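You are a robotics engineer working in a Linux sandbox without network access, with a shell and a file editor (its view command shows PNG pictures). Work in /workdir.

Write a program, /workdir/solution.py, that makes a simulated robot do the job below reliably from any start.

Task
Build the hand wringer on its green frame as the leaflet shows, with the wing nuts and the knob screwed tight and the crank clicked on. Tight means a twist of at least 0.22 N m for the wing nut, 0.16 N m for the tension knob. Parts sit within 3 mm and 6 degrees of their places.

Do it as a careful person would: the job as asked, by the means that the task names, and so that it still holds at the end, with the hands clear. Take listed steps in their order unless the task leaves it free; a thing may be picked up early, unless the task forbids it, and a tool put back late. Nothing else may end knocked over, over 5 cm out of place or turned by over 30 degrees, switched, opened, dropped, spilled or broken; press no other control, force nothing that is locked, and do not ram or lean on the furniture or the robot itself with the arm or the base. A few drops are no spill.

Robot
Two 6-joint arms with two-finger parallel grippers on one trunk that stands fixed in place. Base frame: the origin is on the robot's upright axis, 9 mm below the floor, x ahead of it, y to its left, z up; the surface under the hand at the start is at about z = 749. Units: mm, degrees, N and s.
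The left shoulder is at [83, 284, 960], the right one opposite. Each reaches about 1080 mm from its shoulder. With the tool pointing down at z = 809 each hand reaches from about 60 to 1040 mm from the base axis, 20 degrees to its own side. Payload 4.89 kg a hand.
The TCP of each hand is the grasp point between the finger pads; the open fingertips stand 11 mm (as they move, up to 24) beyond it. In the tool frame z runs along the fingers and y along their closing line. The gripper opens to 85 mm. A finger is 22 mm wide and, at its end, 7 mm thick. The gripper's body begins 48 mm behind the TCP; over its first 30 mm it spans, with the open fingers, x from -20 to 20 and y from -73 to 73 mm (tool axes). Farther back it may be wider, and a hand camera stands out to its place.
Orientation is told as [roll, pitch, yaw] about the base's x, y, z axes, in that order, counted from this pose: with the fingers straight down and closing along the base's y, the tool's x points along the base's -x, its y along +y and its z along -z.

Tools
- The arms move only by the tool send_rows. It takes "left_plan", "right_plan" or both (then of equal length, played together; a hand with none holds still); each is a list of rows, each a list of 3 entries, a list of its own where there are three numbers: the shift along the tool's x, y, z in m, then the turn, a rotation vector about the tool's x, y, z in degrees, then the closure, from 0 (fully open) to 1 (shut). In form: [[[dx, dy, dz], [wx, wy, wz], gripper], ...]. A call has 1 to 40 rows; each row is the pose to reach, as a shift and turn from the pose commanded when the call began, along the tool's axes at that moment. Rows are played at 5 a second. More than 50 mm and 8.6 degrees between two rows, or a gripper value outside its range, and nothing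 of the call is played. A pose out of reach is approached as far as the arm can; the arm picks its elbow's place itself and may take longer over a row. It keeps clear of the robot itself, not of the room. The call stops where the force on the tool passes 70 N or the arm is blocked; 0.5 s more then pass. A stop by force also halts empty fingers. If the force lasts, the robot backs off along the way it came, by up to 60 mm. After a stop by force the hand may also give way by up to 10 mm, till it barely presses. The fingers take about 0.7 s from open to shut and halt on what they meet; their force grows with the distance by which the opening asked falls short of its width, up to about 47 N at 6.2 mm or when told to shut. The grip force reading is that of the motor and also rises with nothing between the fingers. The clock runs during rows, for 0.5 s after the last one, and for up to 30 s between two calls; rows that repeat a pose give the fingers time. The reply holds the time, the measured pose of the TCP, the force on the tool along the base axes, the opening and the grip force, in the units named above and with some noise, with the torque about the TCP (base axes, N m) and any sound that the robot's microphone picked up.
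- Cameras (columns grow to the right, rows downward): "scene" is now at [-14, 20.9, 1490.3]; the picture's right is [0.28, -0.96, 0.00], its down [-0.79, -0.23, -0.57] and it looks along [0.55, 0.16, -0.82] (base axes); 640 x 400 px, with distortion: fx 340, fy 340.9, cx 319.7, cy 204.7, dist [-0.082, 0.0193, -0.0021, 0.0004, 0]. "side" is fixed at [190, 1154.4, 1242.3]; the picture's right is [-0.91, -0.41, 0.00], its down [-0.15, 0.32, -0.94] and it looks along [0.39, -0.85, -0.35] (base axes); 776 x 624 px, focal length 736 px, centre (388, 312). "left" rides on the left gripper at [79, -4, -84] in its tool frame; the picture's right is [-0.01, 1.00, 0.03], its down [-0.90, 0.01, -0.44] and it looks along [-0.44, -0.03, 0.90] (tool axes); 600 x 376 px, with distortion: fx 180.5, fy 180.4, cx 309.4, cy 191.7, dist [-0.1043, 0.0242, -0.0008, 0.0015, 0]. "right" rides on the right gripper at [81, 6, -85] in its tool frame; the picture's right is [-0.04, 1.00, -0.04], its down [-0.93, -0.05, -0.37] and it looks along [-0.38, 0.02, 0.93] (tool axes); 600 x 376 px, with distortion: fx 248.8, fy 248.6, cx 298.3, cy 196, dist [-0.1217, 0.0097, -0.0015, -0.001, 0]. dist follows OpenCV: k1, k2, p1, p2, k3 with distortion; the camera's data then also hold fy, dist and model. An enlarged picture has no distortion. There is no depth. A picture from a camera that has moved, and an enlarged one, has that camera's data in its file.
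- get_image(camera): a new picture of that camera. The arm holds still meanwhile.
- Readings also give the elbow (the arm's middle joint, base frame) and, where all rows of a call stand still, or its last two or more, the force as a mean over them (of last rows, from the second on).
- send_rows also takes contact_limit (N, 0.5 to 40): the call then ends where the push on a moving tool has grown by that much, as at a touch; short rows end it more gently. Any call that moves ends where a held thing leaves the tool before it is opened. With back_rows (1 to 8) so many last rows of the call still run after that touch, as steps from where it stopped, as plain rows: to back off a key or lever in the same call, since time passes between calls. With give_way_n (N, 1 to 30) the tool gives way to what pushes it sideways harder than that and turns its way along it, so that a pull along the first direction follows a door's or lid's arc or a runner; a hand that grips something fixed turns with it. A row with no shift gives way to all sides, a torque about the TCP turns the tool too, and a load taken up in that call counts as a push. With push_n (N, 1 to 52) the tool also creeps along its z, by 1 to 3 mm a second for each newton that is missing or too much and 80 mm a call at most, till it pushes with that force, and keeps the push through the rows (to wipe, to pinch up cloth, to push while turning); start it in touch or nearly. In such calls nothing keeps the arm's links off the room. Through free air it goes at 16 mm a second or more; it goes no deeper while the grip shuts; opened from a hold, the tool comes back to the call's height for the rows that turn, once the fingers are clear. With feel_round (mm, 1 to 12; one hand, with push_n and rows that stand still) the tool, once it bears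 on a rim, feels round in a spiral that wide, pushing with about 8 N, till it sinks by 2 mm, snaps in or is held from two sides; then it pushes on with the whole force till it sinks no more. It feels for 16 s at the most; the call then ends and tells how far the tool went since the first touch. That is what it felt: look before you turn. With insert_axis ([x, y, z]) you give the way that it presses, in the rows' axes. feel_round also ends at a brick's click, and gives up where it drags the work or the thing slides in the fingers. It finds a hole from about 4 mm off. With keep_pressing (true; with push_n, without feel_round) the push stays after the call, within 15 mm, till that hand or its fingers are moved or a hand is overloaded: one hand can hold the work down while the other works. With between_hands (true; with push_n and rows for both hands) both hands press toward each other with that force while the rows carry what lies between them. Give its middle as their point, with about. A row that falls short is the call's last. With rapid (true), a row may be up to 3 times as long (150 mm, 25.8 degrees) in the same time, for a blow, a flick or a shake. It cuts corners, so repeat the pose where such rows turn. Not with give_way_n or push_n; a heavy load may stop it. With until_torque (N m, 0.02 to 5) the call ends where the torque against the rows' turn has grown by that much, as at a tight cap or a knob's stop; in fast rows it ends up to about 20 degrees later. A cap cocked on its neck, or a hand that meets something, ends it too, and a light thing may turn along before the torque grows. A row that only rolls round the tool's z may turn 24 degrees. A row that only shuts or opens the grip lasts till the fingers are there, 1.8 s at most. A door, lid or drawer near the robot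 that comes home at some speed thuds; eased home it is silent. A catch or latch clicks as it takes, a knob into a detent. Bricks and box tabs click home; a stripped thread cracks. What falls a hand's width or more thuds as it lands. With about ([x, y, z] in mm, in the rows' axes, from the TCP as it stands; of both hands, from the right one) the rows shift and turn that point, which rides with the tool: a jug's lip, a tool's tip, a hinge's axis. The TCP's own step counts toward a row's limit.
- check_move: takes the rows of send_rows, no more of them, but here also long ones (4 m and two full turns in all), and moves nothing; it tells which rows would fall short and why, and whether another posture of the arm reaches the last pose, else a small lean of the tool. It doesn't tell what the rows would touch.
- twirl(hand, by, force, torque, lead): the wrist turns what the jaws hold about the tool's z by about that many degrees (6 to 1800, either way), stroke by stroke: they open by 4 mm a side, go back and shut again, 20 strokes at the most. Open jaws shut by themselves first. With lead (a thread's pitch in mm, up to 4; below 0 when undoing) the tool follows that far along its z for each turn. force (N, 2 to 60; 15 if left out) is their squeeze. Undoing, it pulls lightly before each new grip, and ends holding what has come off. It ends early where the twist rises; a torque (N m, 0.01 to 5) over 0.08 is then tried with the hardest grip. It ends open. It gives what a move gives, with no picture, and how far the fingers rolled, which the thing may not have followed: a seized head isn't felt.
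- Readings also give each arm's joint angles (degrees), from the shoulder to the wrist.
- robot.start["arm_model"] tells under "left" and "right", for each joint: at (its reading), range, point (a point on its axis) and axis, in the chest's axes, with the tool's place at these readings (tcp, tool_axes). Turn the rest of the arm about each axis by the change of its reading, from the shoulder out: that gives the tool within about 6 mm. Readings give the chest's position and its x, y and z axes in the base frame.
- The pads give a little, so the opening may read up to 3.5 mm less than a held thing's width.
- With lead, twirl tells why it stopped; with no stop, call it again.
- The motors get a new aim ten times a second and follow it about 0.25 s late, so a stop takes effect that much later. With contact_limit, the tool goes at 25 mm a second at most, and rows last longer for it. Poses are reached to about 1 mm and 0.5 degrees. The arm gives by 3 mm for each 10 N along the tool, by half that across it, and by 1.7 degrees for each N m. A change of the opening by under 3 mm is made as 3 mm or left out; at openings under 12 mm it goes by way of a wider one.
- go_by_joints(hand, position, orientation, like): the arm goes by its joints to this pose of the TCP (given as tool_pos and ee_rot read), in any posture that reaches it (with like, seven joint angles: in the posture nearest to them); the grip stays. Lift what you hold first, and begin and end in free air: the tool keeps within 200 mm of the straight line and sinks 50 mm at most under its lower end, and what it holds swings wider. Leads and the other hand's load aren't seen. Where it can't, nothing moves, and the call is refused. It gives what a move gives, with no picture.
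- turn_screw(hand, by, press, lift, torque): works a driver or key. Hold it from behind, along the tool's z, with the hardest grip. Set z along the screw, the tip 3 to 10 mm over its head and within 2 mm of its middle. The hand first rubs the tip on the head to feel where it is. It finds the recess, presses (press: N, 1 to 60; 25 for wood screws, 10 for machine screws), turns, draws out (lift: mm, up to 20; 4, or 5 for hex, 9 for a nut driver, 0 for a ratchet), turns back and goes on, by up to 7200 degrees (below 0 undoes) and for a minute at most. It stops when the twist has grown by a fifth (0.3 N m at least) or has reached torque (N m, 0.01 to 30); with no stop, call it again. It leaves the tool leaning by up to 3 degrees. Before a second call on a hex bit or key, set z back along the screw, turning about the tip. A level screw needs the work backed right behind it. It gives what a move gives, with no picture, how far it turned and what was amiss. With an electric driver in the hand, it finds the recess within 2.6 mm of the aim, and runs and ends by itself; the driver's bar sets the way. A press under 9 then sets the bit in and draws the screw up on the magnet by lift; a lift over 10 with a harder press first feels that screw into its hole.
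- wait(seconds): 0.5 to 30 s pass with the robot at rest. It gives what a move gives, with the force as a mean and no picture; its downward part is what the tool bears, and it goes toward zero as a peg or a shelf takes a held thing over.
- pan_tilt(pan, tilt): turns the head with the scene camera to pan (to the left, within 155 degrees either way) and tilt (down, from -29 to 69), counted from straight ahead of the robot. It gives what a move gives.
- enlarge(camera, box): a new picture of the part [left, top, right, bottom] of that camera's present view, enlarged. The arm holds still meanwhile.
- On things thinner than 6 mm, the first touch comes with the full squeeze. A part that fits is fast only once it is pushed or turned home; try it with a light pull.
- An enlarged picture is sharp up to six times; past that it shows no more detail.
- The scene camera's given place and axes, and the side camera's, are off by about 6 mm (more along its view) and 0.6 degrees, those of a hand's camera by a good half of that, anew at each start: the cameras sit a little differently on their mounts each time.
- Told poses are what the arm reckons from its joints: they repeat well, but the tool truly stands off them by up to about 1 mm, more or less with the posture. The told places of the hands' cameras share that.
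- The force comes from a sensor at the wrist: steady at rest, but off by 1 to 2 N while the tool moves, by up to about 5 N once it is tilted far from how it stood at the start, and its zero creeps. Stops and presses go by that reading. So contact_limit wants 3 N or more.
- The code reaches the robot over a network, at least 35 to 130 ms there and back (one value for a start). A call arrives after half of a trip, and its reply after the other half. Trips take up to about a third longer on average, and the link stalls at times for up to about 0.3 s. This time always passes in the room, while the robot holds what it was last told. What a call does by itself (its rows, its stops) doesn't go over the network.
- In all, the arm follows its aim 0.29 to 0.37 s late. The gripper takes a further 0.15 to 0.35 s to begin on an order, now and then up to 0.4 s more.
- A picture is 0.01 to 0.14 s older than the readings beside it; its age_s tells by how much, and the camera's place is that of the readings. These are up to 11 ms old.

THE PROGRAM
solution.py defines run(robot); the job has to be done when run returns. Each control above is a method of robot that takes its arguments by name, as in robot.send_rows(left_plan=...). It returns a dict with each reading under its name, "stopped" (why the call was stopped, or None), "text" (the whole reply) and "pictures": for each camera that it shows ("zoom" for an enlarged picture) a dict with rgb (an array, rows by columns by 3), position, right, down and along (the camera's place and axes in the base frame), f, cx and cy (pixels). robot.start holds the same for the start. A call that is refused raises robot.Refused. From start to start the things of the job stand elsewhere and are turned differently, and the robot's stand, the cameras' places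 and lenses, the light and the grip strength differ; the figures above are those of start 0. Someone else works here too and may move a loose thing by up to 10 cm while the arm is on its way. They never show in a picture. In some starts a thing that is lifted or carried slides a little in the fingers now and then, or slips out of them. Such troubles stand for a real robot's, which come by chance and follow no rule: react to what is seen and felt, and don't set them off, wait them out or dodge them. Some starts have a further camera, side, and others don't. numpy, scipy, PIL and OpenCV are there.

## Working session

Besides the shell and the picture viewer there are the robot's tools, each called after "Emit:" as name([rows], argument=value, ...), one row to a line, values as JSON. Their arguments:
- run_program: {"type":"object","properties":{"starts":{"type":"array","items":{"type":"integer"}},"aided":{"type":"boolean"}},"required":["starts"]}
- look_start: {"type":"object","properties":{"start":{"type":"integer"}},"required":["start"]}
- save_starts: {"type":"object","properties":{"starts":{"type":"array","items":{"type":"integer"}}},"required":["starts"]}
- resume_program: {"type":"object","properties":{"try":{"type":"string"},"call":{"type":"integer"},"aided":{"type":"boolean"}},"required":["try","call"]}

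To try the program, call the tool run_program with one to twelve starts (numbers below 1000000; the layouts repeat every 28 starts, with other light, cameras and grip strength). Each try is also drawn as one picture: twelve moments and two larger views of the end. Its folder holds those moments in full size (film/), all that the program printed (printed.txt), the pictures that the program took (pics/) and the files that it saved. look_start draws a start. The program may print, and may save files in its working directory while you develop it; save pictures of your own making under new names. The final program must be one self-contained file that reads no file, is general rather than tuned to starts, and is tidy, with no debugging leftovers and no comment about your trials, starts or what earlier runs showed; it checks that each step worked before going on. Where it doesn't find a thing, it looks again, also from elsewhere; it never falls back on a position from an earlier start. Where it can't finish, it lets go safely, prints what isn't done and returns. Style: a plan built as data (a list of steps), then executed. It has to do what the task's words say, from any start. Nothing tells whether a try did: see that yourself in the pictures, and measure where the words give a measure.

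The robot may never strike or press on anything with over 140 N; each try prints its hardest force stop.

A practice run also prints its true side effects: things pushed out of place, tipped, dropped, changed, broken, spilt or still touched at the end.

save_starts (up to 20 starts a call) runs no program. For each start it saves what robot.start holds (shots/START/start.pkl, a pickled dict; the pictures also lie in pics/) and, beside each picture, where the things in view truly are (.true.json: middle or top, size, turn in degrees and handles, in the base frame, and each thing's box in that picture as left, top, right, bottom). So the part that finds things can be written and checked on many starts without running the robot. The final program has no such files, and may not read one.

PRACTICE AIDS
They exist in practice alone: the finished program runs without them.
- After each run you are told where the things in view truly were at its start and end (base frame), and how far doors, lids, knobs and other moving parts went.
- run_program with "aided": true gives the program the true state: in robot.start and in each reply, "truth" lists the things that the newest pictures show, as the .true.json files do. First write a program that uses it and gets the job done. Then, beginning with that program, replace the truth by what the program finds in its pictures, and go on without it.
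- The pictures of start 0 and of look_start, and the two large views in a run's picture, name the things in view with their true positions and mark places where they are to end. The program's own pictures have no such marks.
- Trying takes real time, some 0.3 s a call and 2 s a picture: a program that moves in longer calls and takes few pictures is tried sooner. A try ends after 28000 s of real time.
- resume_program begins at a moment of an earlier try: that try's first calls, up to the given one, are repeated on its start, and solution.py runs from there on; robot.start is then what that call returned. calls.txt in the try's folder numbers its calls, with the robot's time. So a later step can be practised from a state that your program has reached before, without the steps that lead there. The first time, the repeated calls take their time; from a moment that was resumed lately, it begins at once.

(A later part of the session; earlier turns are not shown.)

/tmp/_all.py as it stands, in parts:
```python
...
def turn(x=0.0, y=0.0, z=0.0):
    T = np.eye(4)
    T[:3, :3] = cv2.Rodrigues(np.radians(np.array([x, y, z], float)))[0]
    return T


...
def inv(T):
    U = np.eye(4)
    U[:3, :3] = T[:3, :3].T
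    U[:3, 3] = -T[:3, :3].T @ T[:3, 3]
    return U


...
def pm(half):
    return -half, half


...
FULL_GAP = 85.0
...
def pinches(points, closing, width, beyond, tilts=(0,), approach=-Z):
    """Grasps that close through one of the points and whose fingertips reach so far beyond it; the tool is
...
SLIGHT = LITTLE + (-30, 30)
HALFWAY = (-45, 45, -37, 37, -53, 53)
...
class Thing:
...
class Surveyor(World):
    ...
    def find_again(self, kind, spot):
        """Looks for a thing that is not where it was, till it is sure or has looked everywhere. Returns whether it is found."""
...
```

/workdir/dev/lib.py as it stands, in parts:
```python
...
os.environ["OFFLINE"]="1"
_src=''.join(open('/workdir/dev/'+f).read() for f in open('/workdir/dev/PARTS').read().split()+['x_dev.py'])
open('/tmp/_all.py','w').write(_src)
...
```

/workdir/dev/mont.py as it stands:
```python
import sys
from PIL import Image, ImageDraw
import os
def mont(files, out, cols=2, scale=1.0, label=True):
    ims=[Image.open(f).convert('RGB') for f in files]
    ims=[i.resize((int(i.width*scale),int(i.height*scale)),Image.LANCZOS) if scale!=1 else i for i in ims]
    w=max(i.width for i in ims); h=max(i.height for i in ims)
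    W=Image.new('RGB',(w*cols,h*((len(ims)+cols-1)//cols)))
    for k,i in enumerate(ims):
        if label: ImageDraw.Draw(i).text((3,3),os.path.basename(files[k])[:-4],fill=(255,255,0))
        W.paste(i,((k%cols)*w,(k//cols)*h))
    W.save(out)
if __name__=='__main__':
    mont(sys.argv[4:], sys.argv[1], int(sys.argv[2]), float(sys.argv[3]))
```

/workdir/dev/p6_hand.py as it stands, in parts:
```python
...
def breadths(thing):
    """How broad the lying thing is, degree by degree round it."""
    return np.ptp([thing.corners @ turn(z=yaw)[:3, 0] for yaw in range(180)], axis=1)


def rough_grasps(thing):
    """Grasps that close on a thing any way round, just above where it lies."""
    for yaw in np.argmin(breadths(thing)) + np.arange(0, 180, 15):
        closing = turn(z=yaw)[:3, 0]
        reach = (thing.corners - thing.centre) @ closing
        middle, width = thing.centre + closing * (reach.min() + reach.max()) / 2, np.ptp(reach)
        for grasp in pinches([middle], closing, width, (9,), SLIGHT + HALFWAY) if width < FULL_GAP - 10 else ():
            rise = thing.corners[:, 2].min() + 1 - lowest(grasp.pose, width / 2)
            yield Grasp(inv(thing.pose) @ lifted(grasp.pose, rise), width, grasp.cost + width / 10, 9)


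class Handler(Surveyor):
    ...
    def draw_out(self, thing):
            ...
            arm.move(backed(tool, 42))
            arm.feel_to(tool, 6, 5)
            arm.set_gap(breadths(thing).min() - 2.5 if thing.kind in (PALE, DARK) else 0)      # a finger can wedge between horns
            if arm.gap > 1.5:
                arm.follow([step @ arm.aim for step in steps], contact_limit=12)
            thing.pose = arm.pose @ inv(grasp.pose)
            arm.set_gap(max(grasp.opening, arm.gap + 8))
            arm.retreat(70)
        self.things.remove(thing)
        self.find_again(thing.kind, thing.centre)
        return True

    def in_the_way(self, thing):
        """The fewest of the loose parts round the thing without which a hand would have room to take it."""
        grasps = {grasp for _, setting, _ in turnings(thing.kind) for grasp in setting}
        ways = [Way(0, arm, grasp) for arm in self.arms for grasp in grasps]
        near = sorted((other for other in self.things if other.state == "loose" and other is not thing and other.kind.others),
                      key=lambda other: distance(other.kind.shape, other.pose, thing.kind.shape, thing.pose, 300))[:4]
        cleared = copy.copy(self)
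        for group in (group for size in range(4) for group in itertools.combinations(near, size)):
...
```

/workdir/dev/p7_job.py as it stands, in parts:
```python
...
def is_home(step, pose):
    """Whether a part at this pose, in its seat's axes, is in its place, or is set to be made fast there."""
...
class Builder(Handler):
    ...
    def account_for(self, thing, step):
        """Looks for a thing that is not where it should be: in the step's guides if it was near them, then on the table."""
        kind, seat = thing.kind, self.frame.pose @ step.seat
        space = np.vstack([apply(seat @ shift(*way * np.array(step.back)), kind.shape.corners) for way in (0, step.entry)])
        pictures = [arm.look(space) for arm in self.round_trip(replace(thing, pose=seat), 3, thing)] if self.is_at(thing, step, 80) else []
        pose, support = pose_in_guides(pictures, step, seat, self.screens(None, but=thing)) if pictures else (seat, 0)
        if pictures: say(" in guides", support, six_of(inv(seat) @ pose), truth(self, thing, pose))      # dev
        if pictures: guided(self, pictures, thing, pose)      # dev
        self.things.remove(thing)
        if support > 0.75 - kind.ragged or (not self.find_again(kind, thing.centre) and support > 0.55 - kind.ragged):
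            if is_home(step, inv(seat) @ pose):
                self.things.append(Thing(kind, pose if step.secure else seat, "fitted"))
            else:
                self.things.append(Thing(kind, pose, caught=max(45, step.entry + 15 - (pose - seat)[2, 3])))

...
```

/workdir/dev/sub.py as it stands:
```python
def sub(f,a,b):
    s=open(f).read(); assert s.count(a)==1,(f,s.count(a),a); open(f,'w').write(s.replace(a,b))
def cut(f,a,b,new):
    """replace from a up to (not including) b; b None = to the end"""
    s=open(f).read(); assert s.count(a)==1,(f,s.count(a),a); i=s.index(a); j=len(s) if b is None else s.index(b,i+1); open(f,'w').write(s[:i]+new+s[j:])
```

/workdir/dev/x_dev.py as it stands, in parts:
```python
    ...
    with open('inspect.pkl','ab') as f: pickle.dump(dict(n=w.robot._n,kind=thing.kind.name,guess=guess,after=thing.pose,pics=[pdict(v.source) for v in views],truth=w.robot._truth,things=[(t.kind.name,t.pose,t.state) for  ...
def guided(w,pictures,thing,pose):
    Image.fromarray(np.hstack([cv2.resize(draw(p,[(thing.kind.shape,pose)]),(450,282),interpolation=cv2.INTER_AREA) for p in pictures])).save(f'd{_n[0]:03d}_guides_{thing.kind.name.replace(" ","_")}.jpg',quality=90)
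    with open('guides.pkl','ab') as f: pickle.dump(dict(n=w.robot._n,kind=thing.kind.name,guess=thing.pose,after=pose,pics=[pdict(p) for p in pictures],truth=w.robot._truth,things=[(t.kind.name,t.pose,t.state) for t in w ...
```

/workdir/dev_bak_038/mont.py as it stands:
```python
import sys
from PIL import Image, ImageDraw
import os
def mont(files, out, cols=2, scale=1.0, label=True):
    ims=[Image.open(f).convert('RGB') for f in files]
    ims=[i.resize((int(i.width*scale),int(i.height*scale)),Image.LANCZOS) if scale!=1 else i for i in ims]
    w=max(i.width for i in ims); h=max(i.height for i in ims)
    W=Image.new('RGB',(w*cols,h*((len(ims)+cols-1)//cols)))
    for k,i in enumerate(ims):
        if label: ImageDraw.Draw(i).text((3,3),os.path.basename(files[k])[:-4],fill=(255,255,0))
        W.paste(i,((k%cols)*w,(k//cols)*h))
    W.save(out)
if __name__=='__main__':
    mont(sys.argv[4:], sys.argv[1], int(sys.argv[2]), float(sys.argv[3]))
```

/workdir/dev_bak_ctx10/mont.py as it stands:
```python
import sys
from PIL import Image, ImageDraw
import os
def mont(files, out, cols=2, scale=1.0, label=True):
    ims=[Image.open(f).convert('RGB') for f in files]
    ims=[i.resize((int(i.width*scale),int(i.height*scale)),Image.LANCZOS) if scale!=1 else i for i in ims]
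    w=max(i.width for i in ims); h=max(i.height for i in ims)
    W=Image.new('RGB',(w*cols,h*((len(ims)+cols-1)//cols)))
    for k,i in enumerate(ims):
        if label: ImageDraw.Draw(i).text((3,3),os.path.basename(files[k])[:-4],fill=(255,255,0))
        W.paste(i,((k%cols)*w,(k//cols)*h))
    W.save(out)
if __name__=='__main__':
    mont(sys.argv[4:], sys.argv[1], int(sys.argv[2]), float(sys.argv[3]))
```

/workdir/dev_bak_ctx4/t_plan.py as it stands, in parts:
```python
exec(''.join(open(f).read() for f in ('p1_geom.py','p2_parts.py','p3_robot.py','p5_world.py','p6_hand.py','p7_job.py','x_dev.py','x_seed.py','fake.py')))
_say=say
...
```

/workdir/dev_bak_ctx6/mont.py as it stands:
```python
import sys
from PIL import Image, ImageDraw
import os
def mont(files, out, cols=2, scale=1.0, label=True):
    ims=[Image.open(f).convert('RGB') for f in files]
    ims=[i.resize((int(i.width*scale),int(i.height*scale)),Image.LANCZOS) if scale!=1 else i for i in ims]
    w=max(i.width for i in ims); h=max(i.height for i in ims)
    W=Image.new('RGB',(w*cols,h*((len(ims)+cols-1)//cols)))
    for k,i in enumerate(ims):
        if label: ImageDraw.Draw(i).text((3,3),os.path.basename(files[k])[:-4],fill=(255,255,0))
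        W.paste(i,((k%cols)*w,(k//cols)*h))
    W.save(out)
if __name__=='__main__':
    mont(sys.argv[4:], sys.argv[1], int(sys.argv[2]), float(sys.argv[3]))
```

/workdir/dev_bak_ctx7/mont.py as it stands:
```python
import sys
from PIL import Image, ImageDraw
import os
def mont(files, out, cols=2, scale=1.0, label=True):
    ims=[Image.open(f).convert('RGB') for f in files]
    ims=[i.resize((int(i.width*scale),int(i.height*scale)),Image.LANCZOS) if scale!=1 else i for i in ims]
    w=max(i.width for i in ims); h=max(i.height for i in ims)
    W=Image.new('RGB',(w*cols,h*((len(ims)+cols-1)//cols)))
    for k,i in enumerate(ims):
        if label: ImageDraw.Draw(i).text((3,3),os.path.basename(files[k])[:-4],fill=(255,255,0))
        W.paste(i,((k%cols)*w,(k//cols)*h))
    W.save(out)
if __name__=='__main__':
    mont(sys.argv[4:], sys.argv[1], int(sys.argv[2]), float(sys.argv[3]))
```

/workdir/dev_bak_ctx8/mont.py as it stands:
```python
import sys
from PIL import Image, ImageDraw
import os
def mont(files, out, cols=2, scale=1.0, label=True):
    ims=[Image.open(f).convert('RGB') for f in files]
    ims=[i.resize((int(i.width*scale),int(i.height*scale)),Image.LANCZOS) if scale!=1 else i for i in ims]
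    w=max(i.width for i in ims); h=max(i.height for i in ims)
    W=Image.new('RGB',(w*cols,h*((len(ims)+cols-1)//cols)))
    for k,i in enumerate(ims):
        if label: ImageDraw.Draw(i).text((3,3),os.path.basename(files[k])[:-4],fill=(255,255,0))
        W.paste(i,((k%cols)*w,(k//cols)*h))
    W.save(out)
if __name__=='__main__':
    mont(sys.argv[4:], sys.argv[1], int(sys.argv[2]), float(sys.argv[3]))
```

```bash
cd /workdir/dev && R=../runs/041_start264; python3 mont.py /tmp/m.jpg 2 1 $R/d125_seated_grey_roller.jpg $R/d163_seated_white_roller.jpg $R/d147_inspect_white_roller.jpg $(ls $R/d*inspect_pressure_bar.jpg | sed -n 4p); ls $R/film | head -20
```

```text
00_0s.png
01_60s.png
02_131s.png
03_233s.png
04_379s.png
05_544s.png
06_841s.png
07_1098s.png
08_1363s.png
09_1682s.png
10_1969s.png
11_2340s.png
```

View /tmp/m.jpg

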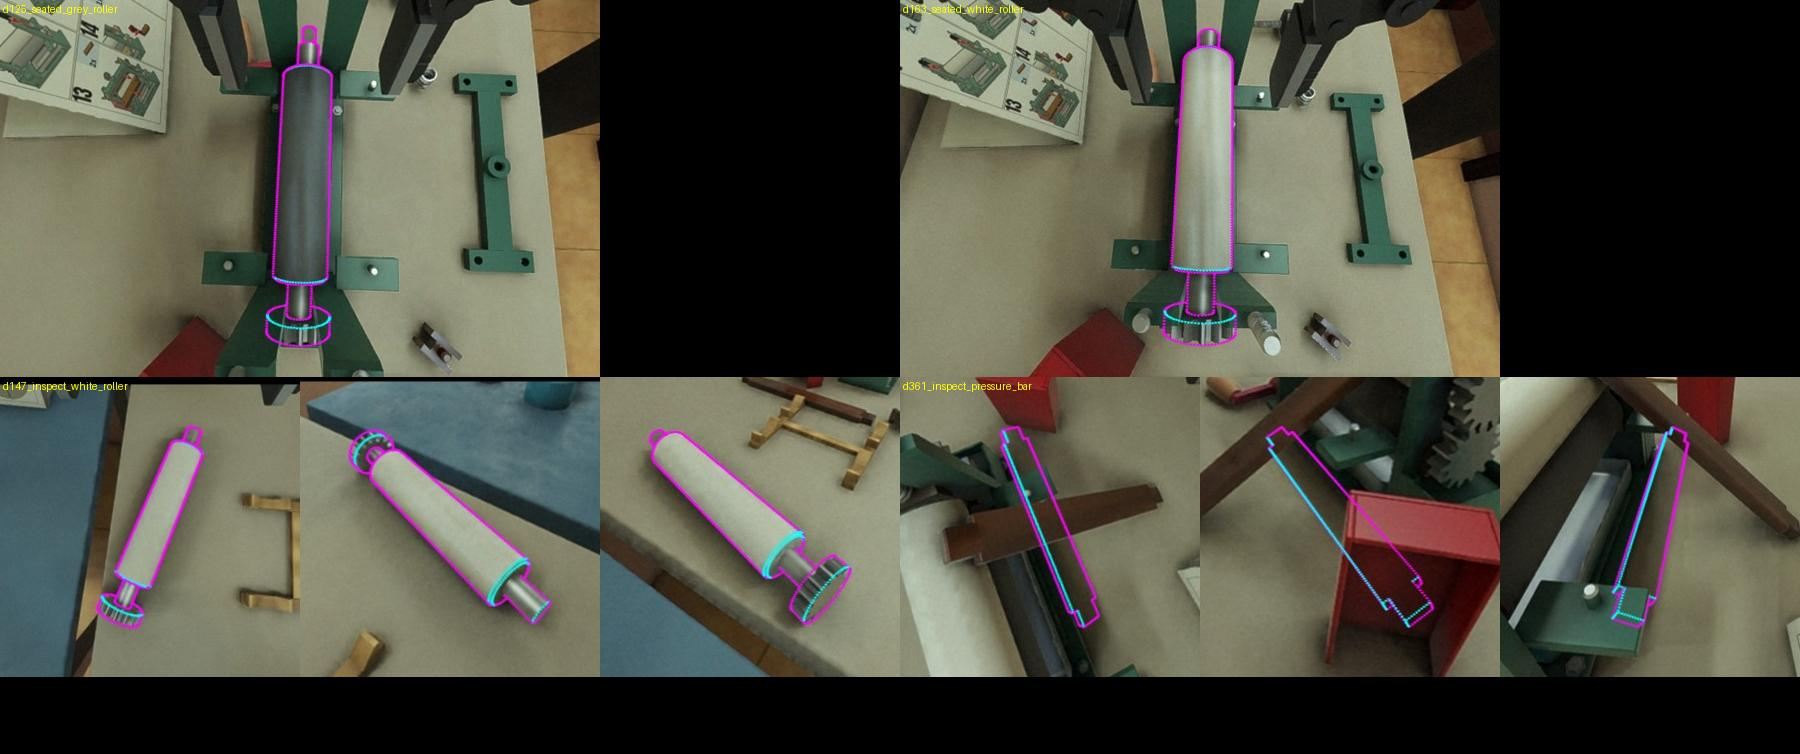

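```bash
cd /workdir/dev && R=../runs/041_start259; cat t_after.py; python3 mont.py /tmp/m.jpg 1 1 $(ls $R/d*inspect_white_roller.jpg | tail -1) $R/film/$(ls $R/film | tail -1)
```

```text
# plan offline from the last saved inspection of a run: python3 t_after.py RUN KIND [n]
import sys; ARG=sys.argv[1:]; sys.argv=['x']
exec(open('/workdir/dev/t_plan.py').read().replace("__name__=='__main__'","False"))
def after(run,kind,n=None):
    f=open(run+'/inspect.pkl','rb'); C=[]
    while True:
        try: C.append(pickle.load(f))
        except EOFError: break
    c=[c for c in C if kind in c['kind'] and n in(None,c['n'])][-1]
    w=world(run+'/state_cal.pkl'); w.things=[Thing(KA[a],T,s) for a,T,s in c['things']]; w.frame=w.of(FRAME)[0]
    t=Thing(KA[c['kind']],c['after']); w.things.append(t)
    st=[s for s in PLAN if s.kind is t.kind and not any(w.is_at(x,s) for x in w.of(t.kind,'fitted'))][0]
    return w,t,st
if __name__=='__main__' and ARG:
    w,t,st=after(ARG[0],ARG[1],int(ARG[2]) if ARG[2:] else None); t0=time.process_time()
    try: getattr(w,st.put)(st)
    except Trouble as e: LOG.append('FAIL %s'%e)
    _say(' '.join(LOG),round(time.process_time()-t0))
```

View /tmp/m.jpg

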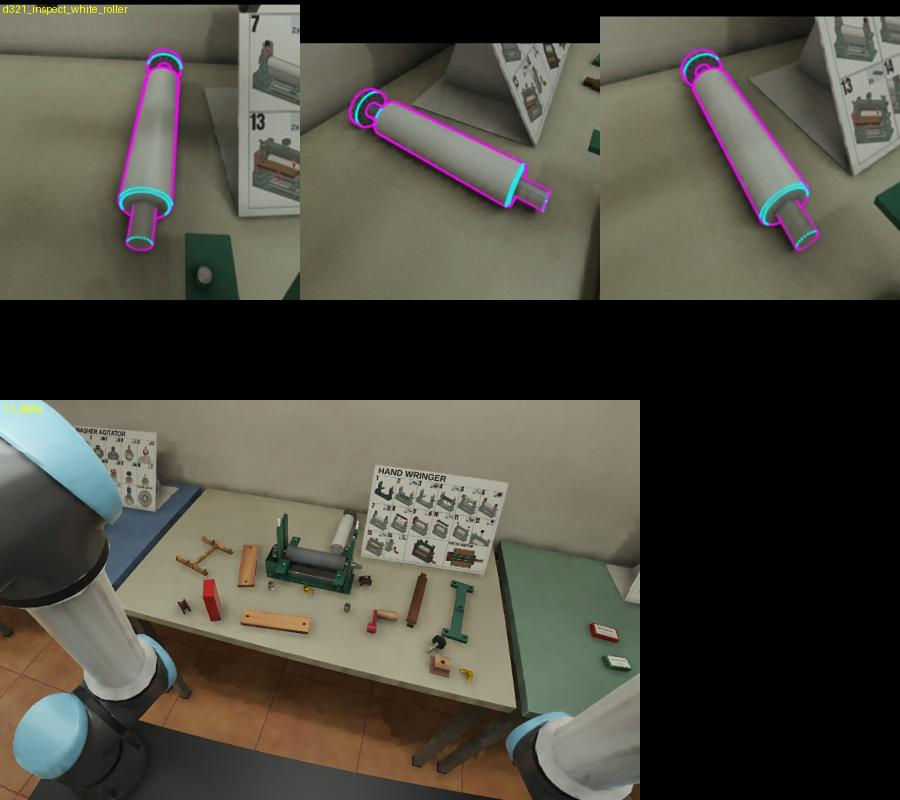

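```bash
cd /workdir/dev && cat > /tmp/e.py <<'EOF'
from sub import *
sub('p6_hand.py','''    """Grasps that close on a thing any way round, just above where it lies."""
    for yaw in np.argmin(breadths(thing)) + np.arange(0, 180, 15):
        closing = turn(z=yaw)[:3, 0]
        reach = (thing.corners - thing.centre) @ closing
        middle, width = thing.centre + closing * (reach.min() + reach.max()) / 2, np.ptp(reach)
        for grasp in pinches([middle], closing, width, (9,), SLIGHT + HALFWAY) if width < FULL_GAP - 10 else ():
''','''    """Grasps that close on a thing any way round, just above where it lies; on a long one also toward its ends."""
    radius = thing.kind.shape.radius
    for yaw in np.argmin(breadths(thing)) + np.arange(0, 180, 15):
        closing, lengthwise = turn(z=yaw)[:3, :2].T
        reach = (thing.corners - thing.centre) @ closing
        middle, width = thing.centre + closing * (reach.min() + reach.max()) / 2, np.ptp(reach)
        points = [middle] + [middle + lengthwise * way for way in pm(radius - 55) if radius > 80]
        for grasp in pinches(points, closing, width, (9,), SLIGHT + HALFWAY) if width < FULL_GAP - 10 else ():
''')
sub('p7_job.py','''        self.things.remove(thing)
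        if support > 0.75 - kind.ragged or (not self.find_again(kind, thing.centre) and support > 0.55 - kind.ragged):
            if is_home(step, inv(seat) @ pose):
                self.things.append(Thing(kind, pose if step.secure else seat, "fitted"))
            else:
                self.things.append(Thing(kind, pose, caught=max(45, step.entry + 15 - (pose - seat)[2, 3])))
''','''        self.things.remove(thing)
        try:
            guided = support > 0.7 - kind.ragged or (not self.find_again(kind, thing.centre) and support > 0.55 - kind.ragged)
        except Trouble:
            self.things.append(thing)
            raise
        if guided and is_home(step, inv(seat) @ pose):
            self.things.append(Thing(kind, pose if step.secure else seat, "fitted"))
        elif guided:
            self.things.append(Thing(kind, pose, caught=max(45, step.entry + 15 - (pose - seat)[2, 3])))
''')
sub('p7_job.py','if pictures: guided(self, pictures','if pictures: dbg_guides(self, pictures')
sub('x_dev.py','def guided(','def dbg_guides(')
EOF
PYTHONPATH=. python3 /tmp/e.py; time python3 t_after.py ../runs/041_start259 white
```

```text
(DRAWl51,6.2,40) white:l1 2
real	0m2.830s
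user	0m3.417s
sys	0m0.119s
```

```bash
cd /workdir/dev && cat p4_see.py
```

```text
# ---------------------------------------------------------------- finding things in pictures

PAINTS = {      # brightness, red over green and green over blue against the table's (logarithms), and their spreads
    "table": ((-0.15, 0.0, 0.0), (0.22, 0.03, 0.04)),
    "green": ((-0.55, -0.42, -0.05), (0.4, 0.17, 0.11)),
    "red": ((-0.7, 0.85, -0.05), (0.45, 0.3, 0.3)),
    "brass": ((-0.35, 0.14, 0.64), (0.35, 0.1, 0.25)),
    "wood": ((-0.35, 0.21, 0.27), (0.35, 0.115, 0.14)),
    "brown": ((-0.95, 0.25, 0.05), (0.3, 0.16, 0.12)),
    "black": ((-1.2, -0.05, -0.08), (0.35, 0.1, 0.1)),
    "steel": ((-0.3, -0.05, -0.1), (0.42, 0.07, 0.07)),
    "grey": ((-0.45, -0.07, -0.14), (0.22, 0.08, 0.07)),
    "white": ((0.2, -0.045, -0.075), (0.22, 0.07, 0.06))}


def tones(rgb):
    r, g, b = np.moveaxis(np.log(rgb.astype(np.float32) + 8), -1, 0)
    return np.stack([(r + g + b) / 3, r - g, g - b], -1)


def likeness(colours, paint):
    middle, spread = np.float32(PAINTS[paint])
    return np.exp(-0.5 * (((colours - middle) / spread) ** 2).sum(-1))


def table_top(bare, least):
    """The convex hull of the large patches of bare table that are at least so wide."""
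    patches = cv2.morphologyEx(cv2.medianBlur(bare.astype(np.uint8), 5), cv2.MORPH_OPEN, np.ones((least, least)))
    outlines = cv2.findContours(patches, cv2.RETR_EXTERNAL, cv2.CHAIN_APPROX_SIMPLE)[0]
    large = [outline for outline in outlines if cv2.contourArea(outline) >= 0.3 * max(map(cv2.contourArea, outlines))]
    top = np.zeros(bare.shape, np.uint8)
    return cv2.fillConvexPoly(top, cv2.convexHull(np.vstack(large)), 1) if large else top


class Overhead(Picture):
    """A picture redrawn as if its camera looked straight down, with maps (in percent) of the paints and of the edges' directions."""

    def __init__(self, picture, space, screens):
        eye, size = picture.pose[:3, 3], np.array([picture.width, picture.height])
        self.source, self.level, self.low, self.high = picture, space[:, 2].min(), space[:, :2].min(0), space[:, :2].max(0)
        seen = picture.on_level(box((0, 0.5, 1), (0, 0.5, 1), (0,))[:, :2] * size, self.level)
        self.grain = max(0.6, 1 / picture.scale(seen[4]))
        cast = eye + (space - eye) / np.maximum((eye[2] - space[:, 2:]) / (eye[2] - self.level), 0.3)
        low = np.maximum(cast.min(0), seen.min(0))
        high = np.maximum(np.minimum(cast.max(0), seen.max(0)), low + 30)
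        xs, ys = np.arange(low[0], high[0], self.grain), np.arange(high[1], low[1], -self.grain)
        ground = np.stack(np.broadcast_arrays(xs, ys[:, None], self.level), -1, dtype=np.float32)
        uv = np.array([picture.project(row) for row in ground], np.float32)
        super().__init__({"rgb": sample(picture.rgb, uv), "f": (eye[2] - self.level) / self.grain,
                          "cx": (eye[0] - low[0]) / self.grain, "cy": (high[1] - eye[1]) / self.grain}, shift(*eye) @ turn(x=180))
        self.open = picture.inside(uv, 2).astype(np.uint8)
        for shape, pose in screens:
            self.cover(shape, pose)
        colours = tones(cv2.GaussianBlur(self.rgb, (0, 0), 0.7))
        plain = colours[(self.open > 0) & self.within(ground) & (np.abs(colours[..., 1:] - 0.1) < 0.22).all(-1)]
        colours -= np.median(plain, axis=0) if len(plain) else 0
        like = {paint: likeness(colours, paint) for paint in PAINTS}
        rivals = 4 * like["table"] + 0.3 * np.max(list(like.values()), axis=0) + 0.01
        self.maps = {paint: like[paint] / (0.7 * like[paint] + rivals) for paint in PAINTS}
        self.top = table_top((self.open > 0) & self.within(ground) & (like["table"] > 0.07), round(12 / self.grain))
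        gx, gy = (cv2.Sobel(self.smooth, cv2.CV_32F, *order, scale=1 / 8) for order in ((1, 0), (0, 1)))
        energy = (gx * gx + gy * gy).sum(-1) + 30
        self.maps["straight"] = cv2.GaussianBlur((gx * gx - gy * gy).sum(-1) / energy, (0, 0), 1)
        self.maps["slanted"] = cv2.GaussianBlur((2 * gx * gy).sum(-1) / energy, (0, 0), 1)
        neutral = np.exp(-0.5 * (((colours[..., 1:] + 0.05) / 0.15) ** 2).sum(-1))
        self.maps["wire"] = np.maximum(self.maps["steel"], np.maximum(self.maps["black"], (1 - 30 / energy) * neutral))
        self.maps["print"] = np.clip(4 * cv2.blur(1 - 30 / energy, (round(50 / self.grain),) * 2) - 0.6, 0, 1)
        self.maps, self.smooth = {name: np.round(100 * values).astype(np.int8) for name, values in self.maps.items()}, None

    def within(self, points):
        return ((points[..., :2] >= self.low) & (points[..., :2] <= self.high)).all(-1)

    def quality(self, point):
        """How well the point shows: steep and close views are the best."""
        ray = point - self.pose[:3, 3]
        return unit(ray)[2] ** 4 * min(self.source.f[0] / np.linalg.norm(ray), 2.0)

    def outlines(self, shape, pose, origin=0, step=1):
        below = [s for s in (apply(pose, solid) for solid in shape.solids) if s[:, 2].max() < self.pose[2, 3] - 5]
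        return [cv2.convexHull(((self.project(s) - origin) / step * 16).astype(np.int32)) for s in below]

    def cover(self, shape, pose):
        """Leaves out what this shape takes up."""
        taken = np.zeros(self.open.shape, np.uint8)
        for outline in self.outlines(shape, pose):
            cv2.fillConvexPoly(taken, outline, 1, shift=4)
        self.open[cv2.dilate(taken, None, iterations=math.ceil(1.5 / self.grain)) > 0] = 0

    def blots(self, kind, most):
        """The places that look most like the kind's paint, with their strengths."""
        radius = min(kind.shape.radius, 1.5 * np.median(kind.shape.high - kind.shape.low)) / self.grain
        paint = self.maps[kind.paints.split()[0]] * np.float32(0.01) * self.open * (1 if kind in FACING else self.top)
        blur = [cv2.blur(cv2.blur(paint, (n, n)), (n, n)) for n in (2 * round(k * radius) + 1 for k in (0.35, 1.2))]
        strength, found = blur[0] - 0.7 * blur[1], []
        while len(found) < most and strength.max() > 0.06:
            _, best, _, uv = cv2.minMaxLoc(strength)
            cv2.circle(strength, uv, round(radius), 0, -1)
            spot = self.on_level(uv, self.level + apply(kind.faces[0], kind.shape.centre)[2])[0]
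            if self.within(spot):
                found.append((best, spot))
        return found

    def stencils(self, kind, pose, origin, step, size):
        """What the maps should hold where the thing has this pose."""
        paints = kind.paints.split()
        layers = {name: np.zeros((size, size), np.float32) for name in paints + ["open", "straight", "slanted"]}
        for k, outline in enumerate(self.outlines(kind.shape, pose, origin, step)):
            for name in (paints[min(k, len(paints) - 1)], "open"):
                cv2.fillConvexPoly(layers[name], outline, 1, shift=4)
        body = layers["open"]
        ring = cv2.dilate(body, None, iterations=1 + math.ceil(4 / (step * self.grain))) - cv2.dilate(body, None)
        area = sum(layers[name].sum() for name in set(paints)) + 1e-6
        for name in set(paints):
            layers[name] = (layers[name] - 0.7 * ring * layers[name].sum() / (ring.sum() + 1e-6)) / area
        body /= body.sum() + 1e-6
        shape = kind.detail if self.grain < 0.7 else kind.shape
        index, outline = shape.edges_seen(apply(inv(pose), self.pose[:3, 3]), 250)
        uv = self.project(apply(pose, shape.points[index]))
        along = self.project(apply(pose, shape.points[index] + shape.along[index])) - uv
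        weight = np.linalg.norm(along, axis=1) * shape.weight[index] * np.where(outline, 1, 0.5)
        angle = 2 * np.arctan2(along[:, 1], along[:, 0])
        u, v = np.clip(np.round((uv - origin) / step).astype(int), 0, size - 1).T
        np.add.at(layers["straight"], (v, u), -np.cos(angle) * weight / weight.sum())
        np.add.at(layers["slanted"], (v, u), -np.sin(angle) * weight / weight.sum())
        return layers

    def match(self, kind, poses, reach):
        """Slides the thing up to reach over the table from each of the poses, which share their middle. Returns,
        for each, the best score (up to 1), the pose with it and the share of the thing that is in view."""
        step = max(1, round(min(kind.shape.radius / 45, reach / 10) / self.grain))
        uv = self.project(np.vstack([apply(pose, box(*zip(kind.shape.low, kind.shape.high))) for pose in poses]))
        uv, slack = np.clip(uv, -300, np.array([self.width, self.height]) + 300), math.ceil(reach / self.grain / step)
        size = math.ceil((np.ptp(uv, axis=0).max() + 12 / self.grain) / step) + 4
        corner = np.round((uv.min(0) + uv.max(0) - size * step) / 2)
        across = size + 2 * slack

        def window(image):
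            return cv2.warpAffine(image, np.c_[np.eye(2), slack * step - corner], (across * step,) * 2, flags=cv2.INTER_NEAREST)
        windows, shown, found = {}, window(self.open).astype(np.float32), []
        for pose in poses:
            layers = self.stencils(kind, pose, corner + (step - 1) / 2, step, size)
            for name in layers.keys() - windows.keys():
                windows[name] = cv2.resize(shown if name == "open" else window(self.maps[name]) * shown / 100,
                                           (across, across), interpolation=cv2.INTER_AREA)
            total = sum(cv2.matchTemplate(windows[name], layer, cv2.TM_CCORR) for name, layer in layers.items() if name != "open")
            _, score, _, (u, v) = cv2.minMaxLoc(total)
            share = (windows["open"][v:v + size, u:u + size] * layers["open"]).sum()
            mm = step / self.scale(apply(pose, kind.shape.centre))
            found.append((score / 2, shift((u - slack) * mm, (slack - v) * mm) @ pose, share))
        return found


def lying(kind, faces, spot, level):
    """The poses, all round, in which a thing may lie at the spot."""
    poses = []
    for face in faces:
        alike = sum(abs((face @ twin @ inv(face))[2, 2] - 1) < 1e-6 for twin in kind.twins)
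        count = math.ceil(360 / alike / np.clip(400 / kind.shape.radius, 4, 15))
        poses += [shift(*spot, level) @ turn(z=k * 360 / alike / count) @ face for k in range(count)]
    return [pose for pose in poses if kind not in FACING or abs(heading(pose[:3, 0])) < 35]


def refine_lying(pictures, kind, pose, reaches, screens, shake=False):
    """Fits a thing that lies on the table; a round one on its side may also have rolled."""
    spin = 0.05 if kind is SPRING else 8
    if kind.round and abs(pose[2, 2]) < 0.7:
        return refine(pictures, kind.shape, pose, (5, 5, 0.6, spin, 0.05, 8), reaches, screens, turn(z=heading(pose[:3, 2])), shake)
    return refine(pictures, kind.shape, pose, (5, 5, 0.3, 0.05, 0.05, spin), reaches, screens, upright(pose), shake)


def rate(views, kind, pose):
    """How well the views bear out that the thing is there."""
    scores, shares = np.array([view.match(kind, [pose], 2.0)[0][::2] for view in views]).T
    weights = np.array([view.quality(apply(pose, kind.shape.centre)) for view in views]) * shares
    return min(1, shares.sum() / 0.8) * (scores @ weights) / (shares @ weights + 1e-6)


def overlap(shape, pose, other, other_pose):
    middle = apply(inv(other_pose) @ pose, [shape.solids[0].mean(0)])
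    return other.depth(middle)[0] > -2 or distance(shape, pose, other, other_pose, 1) < -3


def sightings(views, kind, faces, screens, most):
    """Poses, with their scores, in which the views may show a thing of this kind."""
    blots = [(strength * view.quality(spot) ** 0.5, spot, view) for view in views for strength, spot in view.blots(kind, most)]
    shape, found, tried = kind.shape, [], []
    near = min(shape.radius, 60)
    for _, spot, view in sorted(blots, key=lambda blot: -blot[0]):
        if len(tried) >= 2 * most or sum(np.linalg.norm(spot - other) < near for other in tried) >= 2 \
                or any(score > 0.65 and shape.depth(apply(inv(pose), [spot]))[0] > -8 for score, pose in found):
            continue
        tried.append(spot)
        matches = sorted(view.match(kind, lying(kind, faces, spot[:2], view.level), 0.7 * shape.radius + 8), key=lambda m: -m[0])
        best, first, _ = matches[0]
        rivals = [pose for score, pose, _ in matches if score > max(best - 0.06, 0.3)
                  and all(apart(pose, first @ twin)[1] > 50 for twin in kind.twins)]
        middle = apply(first, shape.centre)
        showing = [v for v in views if v is not view and v.source.inside(v.source.project(middle), -near * v.source.scale(middle))[0]]
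        showing = [view] + sorted(showing, key=lambda v: -v.quality(middle))[:4]
        reach = 2 * max(view.grain, shape.radius / 45)
        for pose in [first] + rivals[:1]:
            pose, _ = refine_lying([v.source for v in showing], kind, pose, (reach + 2, reach, 2), screens)
            found.append((rate(showing, kind, pose), pose))
    return found


def search(views, wanted, known, leasts):
    """Looks for the wanted kinds (one entry a thing) among the known shapes; returns the kinds and poses found."""
    wanted, known, found = list(wanted), list(known), []
    for least in leasts:
        rated = [(*seen, kind) for kind in dict.fromkeys(wanted)
                 for seen in sightings(views, kind, kind.faces, known, wanted.count(kind) + 1 + (least < 0.5) + 3 * (kind is FRAME))]
        for score, pose, kind in sorted(rated, key=lambda r: -r[0]):
            if score > least - 0.06 * (kind in (GREY, WHITE)) and kind in wanted and not any(overlap(kind.shape, pose, *other) for other in known):
                wanted.remove(kind)
                known.append((kind.shape, pose))
                found.append((kind, pose, score))
                for view in views:
                    view.cover(kind.shape, pose)
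    return found


def best_pose(views, kind, guess, screens):
    """How the thing lies, on whichever face or propped up, by close views from several sides; and that fit's support."""
    shape, pictures = kind.shape, [view.source for view in views]
    middle = apply(guess, shape.centre)
    steepest = max(views, key=lambda view: view.quality(middle))
    starts = [guess]
    for face in kind.faces + kind.tumbled:
        matches = sorted(steepest.match(kind, lying(kind, [face], middle[:2], steepest.level), 25), key=lambda m: -m[0])
        for _ in range(2):
            starts += [pose for _, pose, _ in matches[:1]]
            matches = [m for m in matches if all(apart(m[1], starts[-1] @ twin)[1] > 50 for twin in kind.twins)]

    def worth(fit):
        edges = sum(evidence(picture, kind.detail, fit[0], screens) for picture in pictures)
        return max(edges, 1) * fit[1] * rate(views, kind, fit[0]) ** 2
    flat = sorted((refine_lying(pictures, kind, start, (5, 3, 2, 1, 0.6), screens) for start in starts), key=worth)
    ray = (steepest.pose[:3, 3] - middle) / (steepest.pose[2, 3] - middle[2])
    propped = max((refine(pictures, shape, shift(*ray * height) @ pose, (6, 6, 6, 12, 12, 12), (8, 5, 4, 3, 2, 1, 0.6), screens)
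                   for pose, _ in flat[-4:] for height in (2, 10)), key=worth)
    say("  best pose", [(round(worth(f)), round(f[1], 2), round(rate(views, kind, f[0]), 2), f[0][2, :3].round(1).tolist()) for f in flat[-4:] + [propped]])      # dev
    pose, support = propped if worth(propped) > 1.4 * worth(flat[-1]) else flat[-1]
    if kind is SPRING:      # its coils tell more than its outline
        support = np.mean([promise(picture, kind.detail, inv(picture.pose) @ pose, ()) for picture in pictures]) ** 2
    return pose, support
```

```bash
cd /workdir/dev && cat slips2.py; python3 slips2.py 031 032 033 034 035 036 037 038 039 040 041 2>&1 | cut -c1-160
```

```text
import sys,glob,re,math
for R in sorted(r for n in sys.argv[1:] for r in glob.glob(f'/workdir/runs/{n}_*')):
    try: L=open(R+'/log.txt').read().split('\n')
    except: continue
    for i,l in enumerate(L):
        if l.startswith('  SLIP'):
            v=[[float(x) for x in b.split()] for b in re.findall(r'\[([-\d. ]+)\]',l)]
            if len(v)<2: continue
            name=next((m for m in L[i:] if m.startswith('Fitting')),'').split(':')[0][12:]
            if 'nut' in name and v[-1][2]<40: continue
            end=None
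            for m in L[i+1:]:
                if m.startswith(' inspect'): end=m
                if m.startswith((' locate','DONE','SKIP','relay','draw')): break
            else: m='none'
            e=[float(x) for x in re.findall(r'\[([-\d. ]+)\]',end)[0].split()] if end else None
            print(R[-3:],name[:12].ljust(12),'xy %3.0f dz %3.0f'%(math.hypot(*v[-1][:2]),v[-1][2]),'at %4.0f %4.0f'%tuple(v[-2][:2]),'ran %3.0f'%math.hypot(e[0]-v[-2][0],e[1]-v[-2][1]) if e else '', m[:8])
200 gear guard   xy  75 dz 293 at  509  312 ran 161 relay ge
200 crank        xy  30 dz  58 at  573  -96 ran  30  locate 
201 tension knob xy  36 dz  54 at  366 -146 ran 394 SKIPPED 
208 feed board   xy 506 dz 111 at  736  225  DONE fee
204              xy  16 dz  59 at  390 -130 ran  16  locate 
204              xy  15 dz  60 at  390  -99  none
209 drip pan     xy  22 dz  64 at  431  278 ran  21  locate 
209 grey roller  xy  12 dz 259 at  538  670 ran  33  locate 
209 coil spring  xy   0 dz  67 at  300  145 ran  16  locate 
209 feed board   xy   1 dz  70 at  517  -64 ran   0  locate 
212 feed board   xy 346 dz 214 at  419  175 ran  32  locate 
213 coil spring  xy 122 dz 267 at  390  -69 ran 244  locate 
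213 coil spring  xy  11 dz  65 at  524  112 ran 202 SKIPPED 
213 gear guard   xy   4 dz  99 at  496  277 ran 101 relay to
213 wing nut     xy 233 dz 259 at  591   19 ran 159 relay wi
216 wing nut     xy  13 dz 220 at  749 -180 ran 101 draw out
216 wing nut     xy 491 dz 233 at  813  144  DONE win
216 wing nut     xy 420 dz 263 at  784   79  DONE win
216 feed board   xy  75 dz  63 at  857 -141 ran  73 relay fe
216 feed board   xy   9 dz 207 at  776 -164 ran  12  locate 
217 pale bearing xy 150 dz 260 at  683  136 ran 152 relay pa
217 coil spring  xy   1 dz 259 at  594   -7 ran 152  locate 
217 wing nut     xy  12 dz  41 at  577   22 ran  68 relay wi
218 wing nut     xy 204 dz 230 at  810  109  DONE win
218 wing nut     xy 185 dz 260 at  792  104  DONE win
220 pale bearing xy  90 dz 259 at  527   24 ran 307 relay pa
220 wing nut     xy 203 dz 234 at  517   48 ran 179 SKIPPED 
220 wing nut     xy 181 dz 264 at  540   49 ran 187 SKIPPED 
221 wing nut     xy  14 dz  47 at  578   61 ran 104 relay wi
222 wing nut     xy 209 dz 233 at  584  125  DONE win
222 wing nut     xy 188 dz 262 at  564  133  DONE win
223 wing nut     xy 215 dz 234 at  607   92  DONE win
223 wing nut     xy 190 dz 264 at  584  104  DONE win
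233 pressure bar xy   1 dz  65 at  678 -128 ran   2  locate 
233 top bridge   xy   0 dz  61 at  580  107 ran   2  locate 
233 feed board   xy   0 dz  68 at  854  368 ran   1  locate 
211              xy  16 dz  70 at  596  -88 ran  78 none
231 grey roller  xy  12 dz  56 at  730  476 ran  11  locate 
231 feed board   xy   0 dz  62 at  738  346 ran   1  locate 
234 pressure bar xy   0 dz  66 at  737  536 ran   6  locate 
224 drip pan     xy 120 dz 171 at  624  240 ran  22  locate 
224 dark bearing xy 118 dz 264 at  621   78 ran  92 relay da
241 top bridge   xy   1 dz  47 at  381  162 ran   1  locate 
241 wing nut     xy  17 dz  47 at  664  -11 ran  18 relay wi
241 feed board   xy   0 dz 261 at  622  366 ran  12  locate 
241 feed board   xy   0 dz 158 at  583 -283 ran   4  locate 
242 drip pan     xy 142 dz  50 at  564  288   locate 
242 drip pan     xy   1 dz 251 at  563  266 ran   3 SKIPPED 
244 drip pan     xy  22 dz 223 at  563  226 ran   4  locate 
244 pressure bar xy   1 dz  66 at  747  534 ran   1  locate 
244 wing nut     xy  12 dz  60 at  671  -16 ran  86  locate 
250 top bridge   xy   1 dz  61 at  344  203 ran   1  locate 
250 wing nut     xy  14 dz  57 at  406  204 ran  49 relay wi
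250 crank        xy  30 dz  36 at  561  -39 ran  30  locate 
250 crank        xy 116 dz 108 at  636   20 ran  28  locate 
253 drip pan     xy 129 dz 106 at  746   80  DONE dri
256 feed board   xy   1 dz  64 at  478 -346 ran   5  locate 
258 feed board   xy   1 dz 204 at  532  448 ran   1  locate 
259 pale bearing xy  18 dz 220 at  503  -88 ran  56  locate 
260 drip pan     xy  66 dz  58 at  542  137 ran  64 relay dr
262 wing nut     xy 618 dz 269 at  684  330 ran  72 relay wi
262 feed board   xy   1 dz  62 at  658 -282 ran   4  locate 
```

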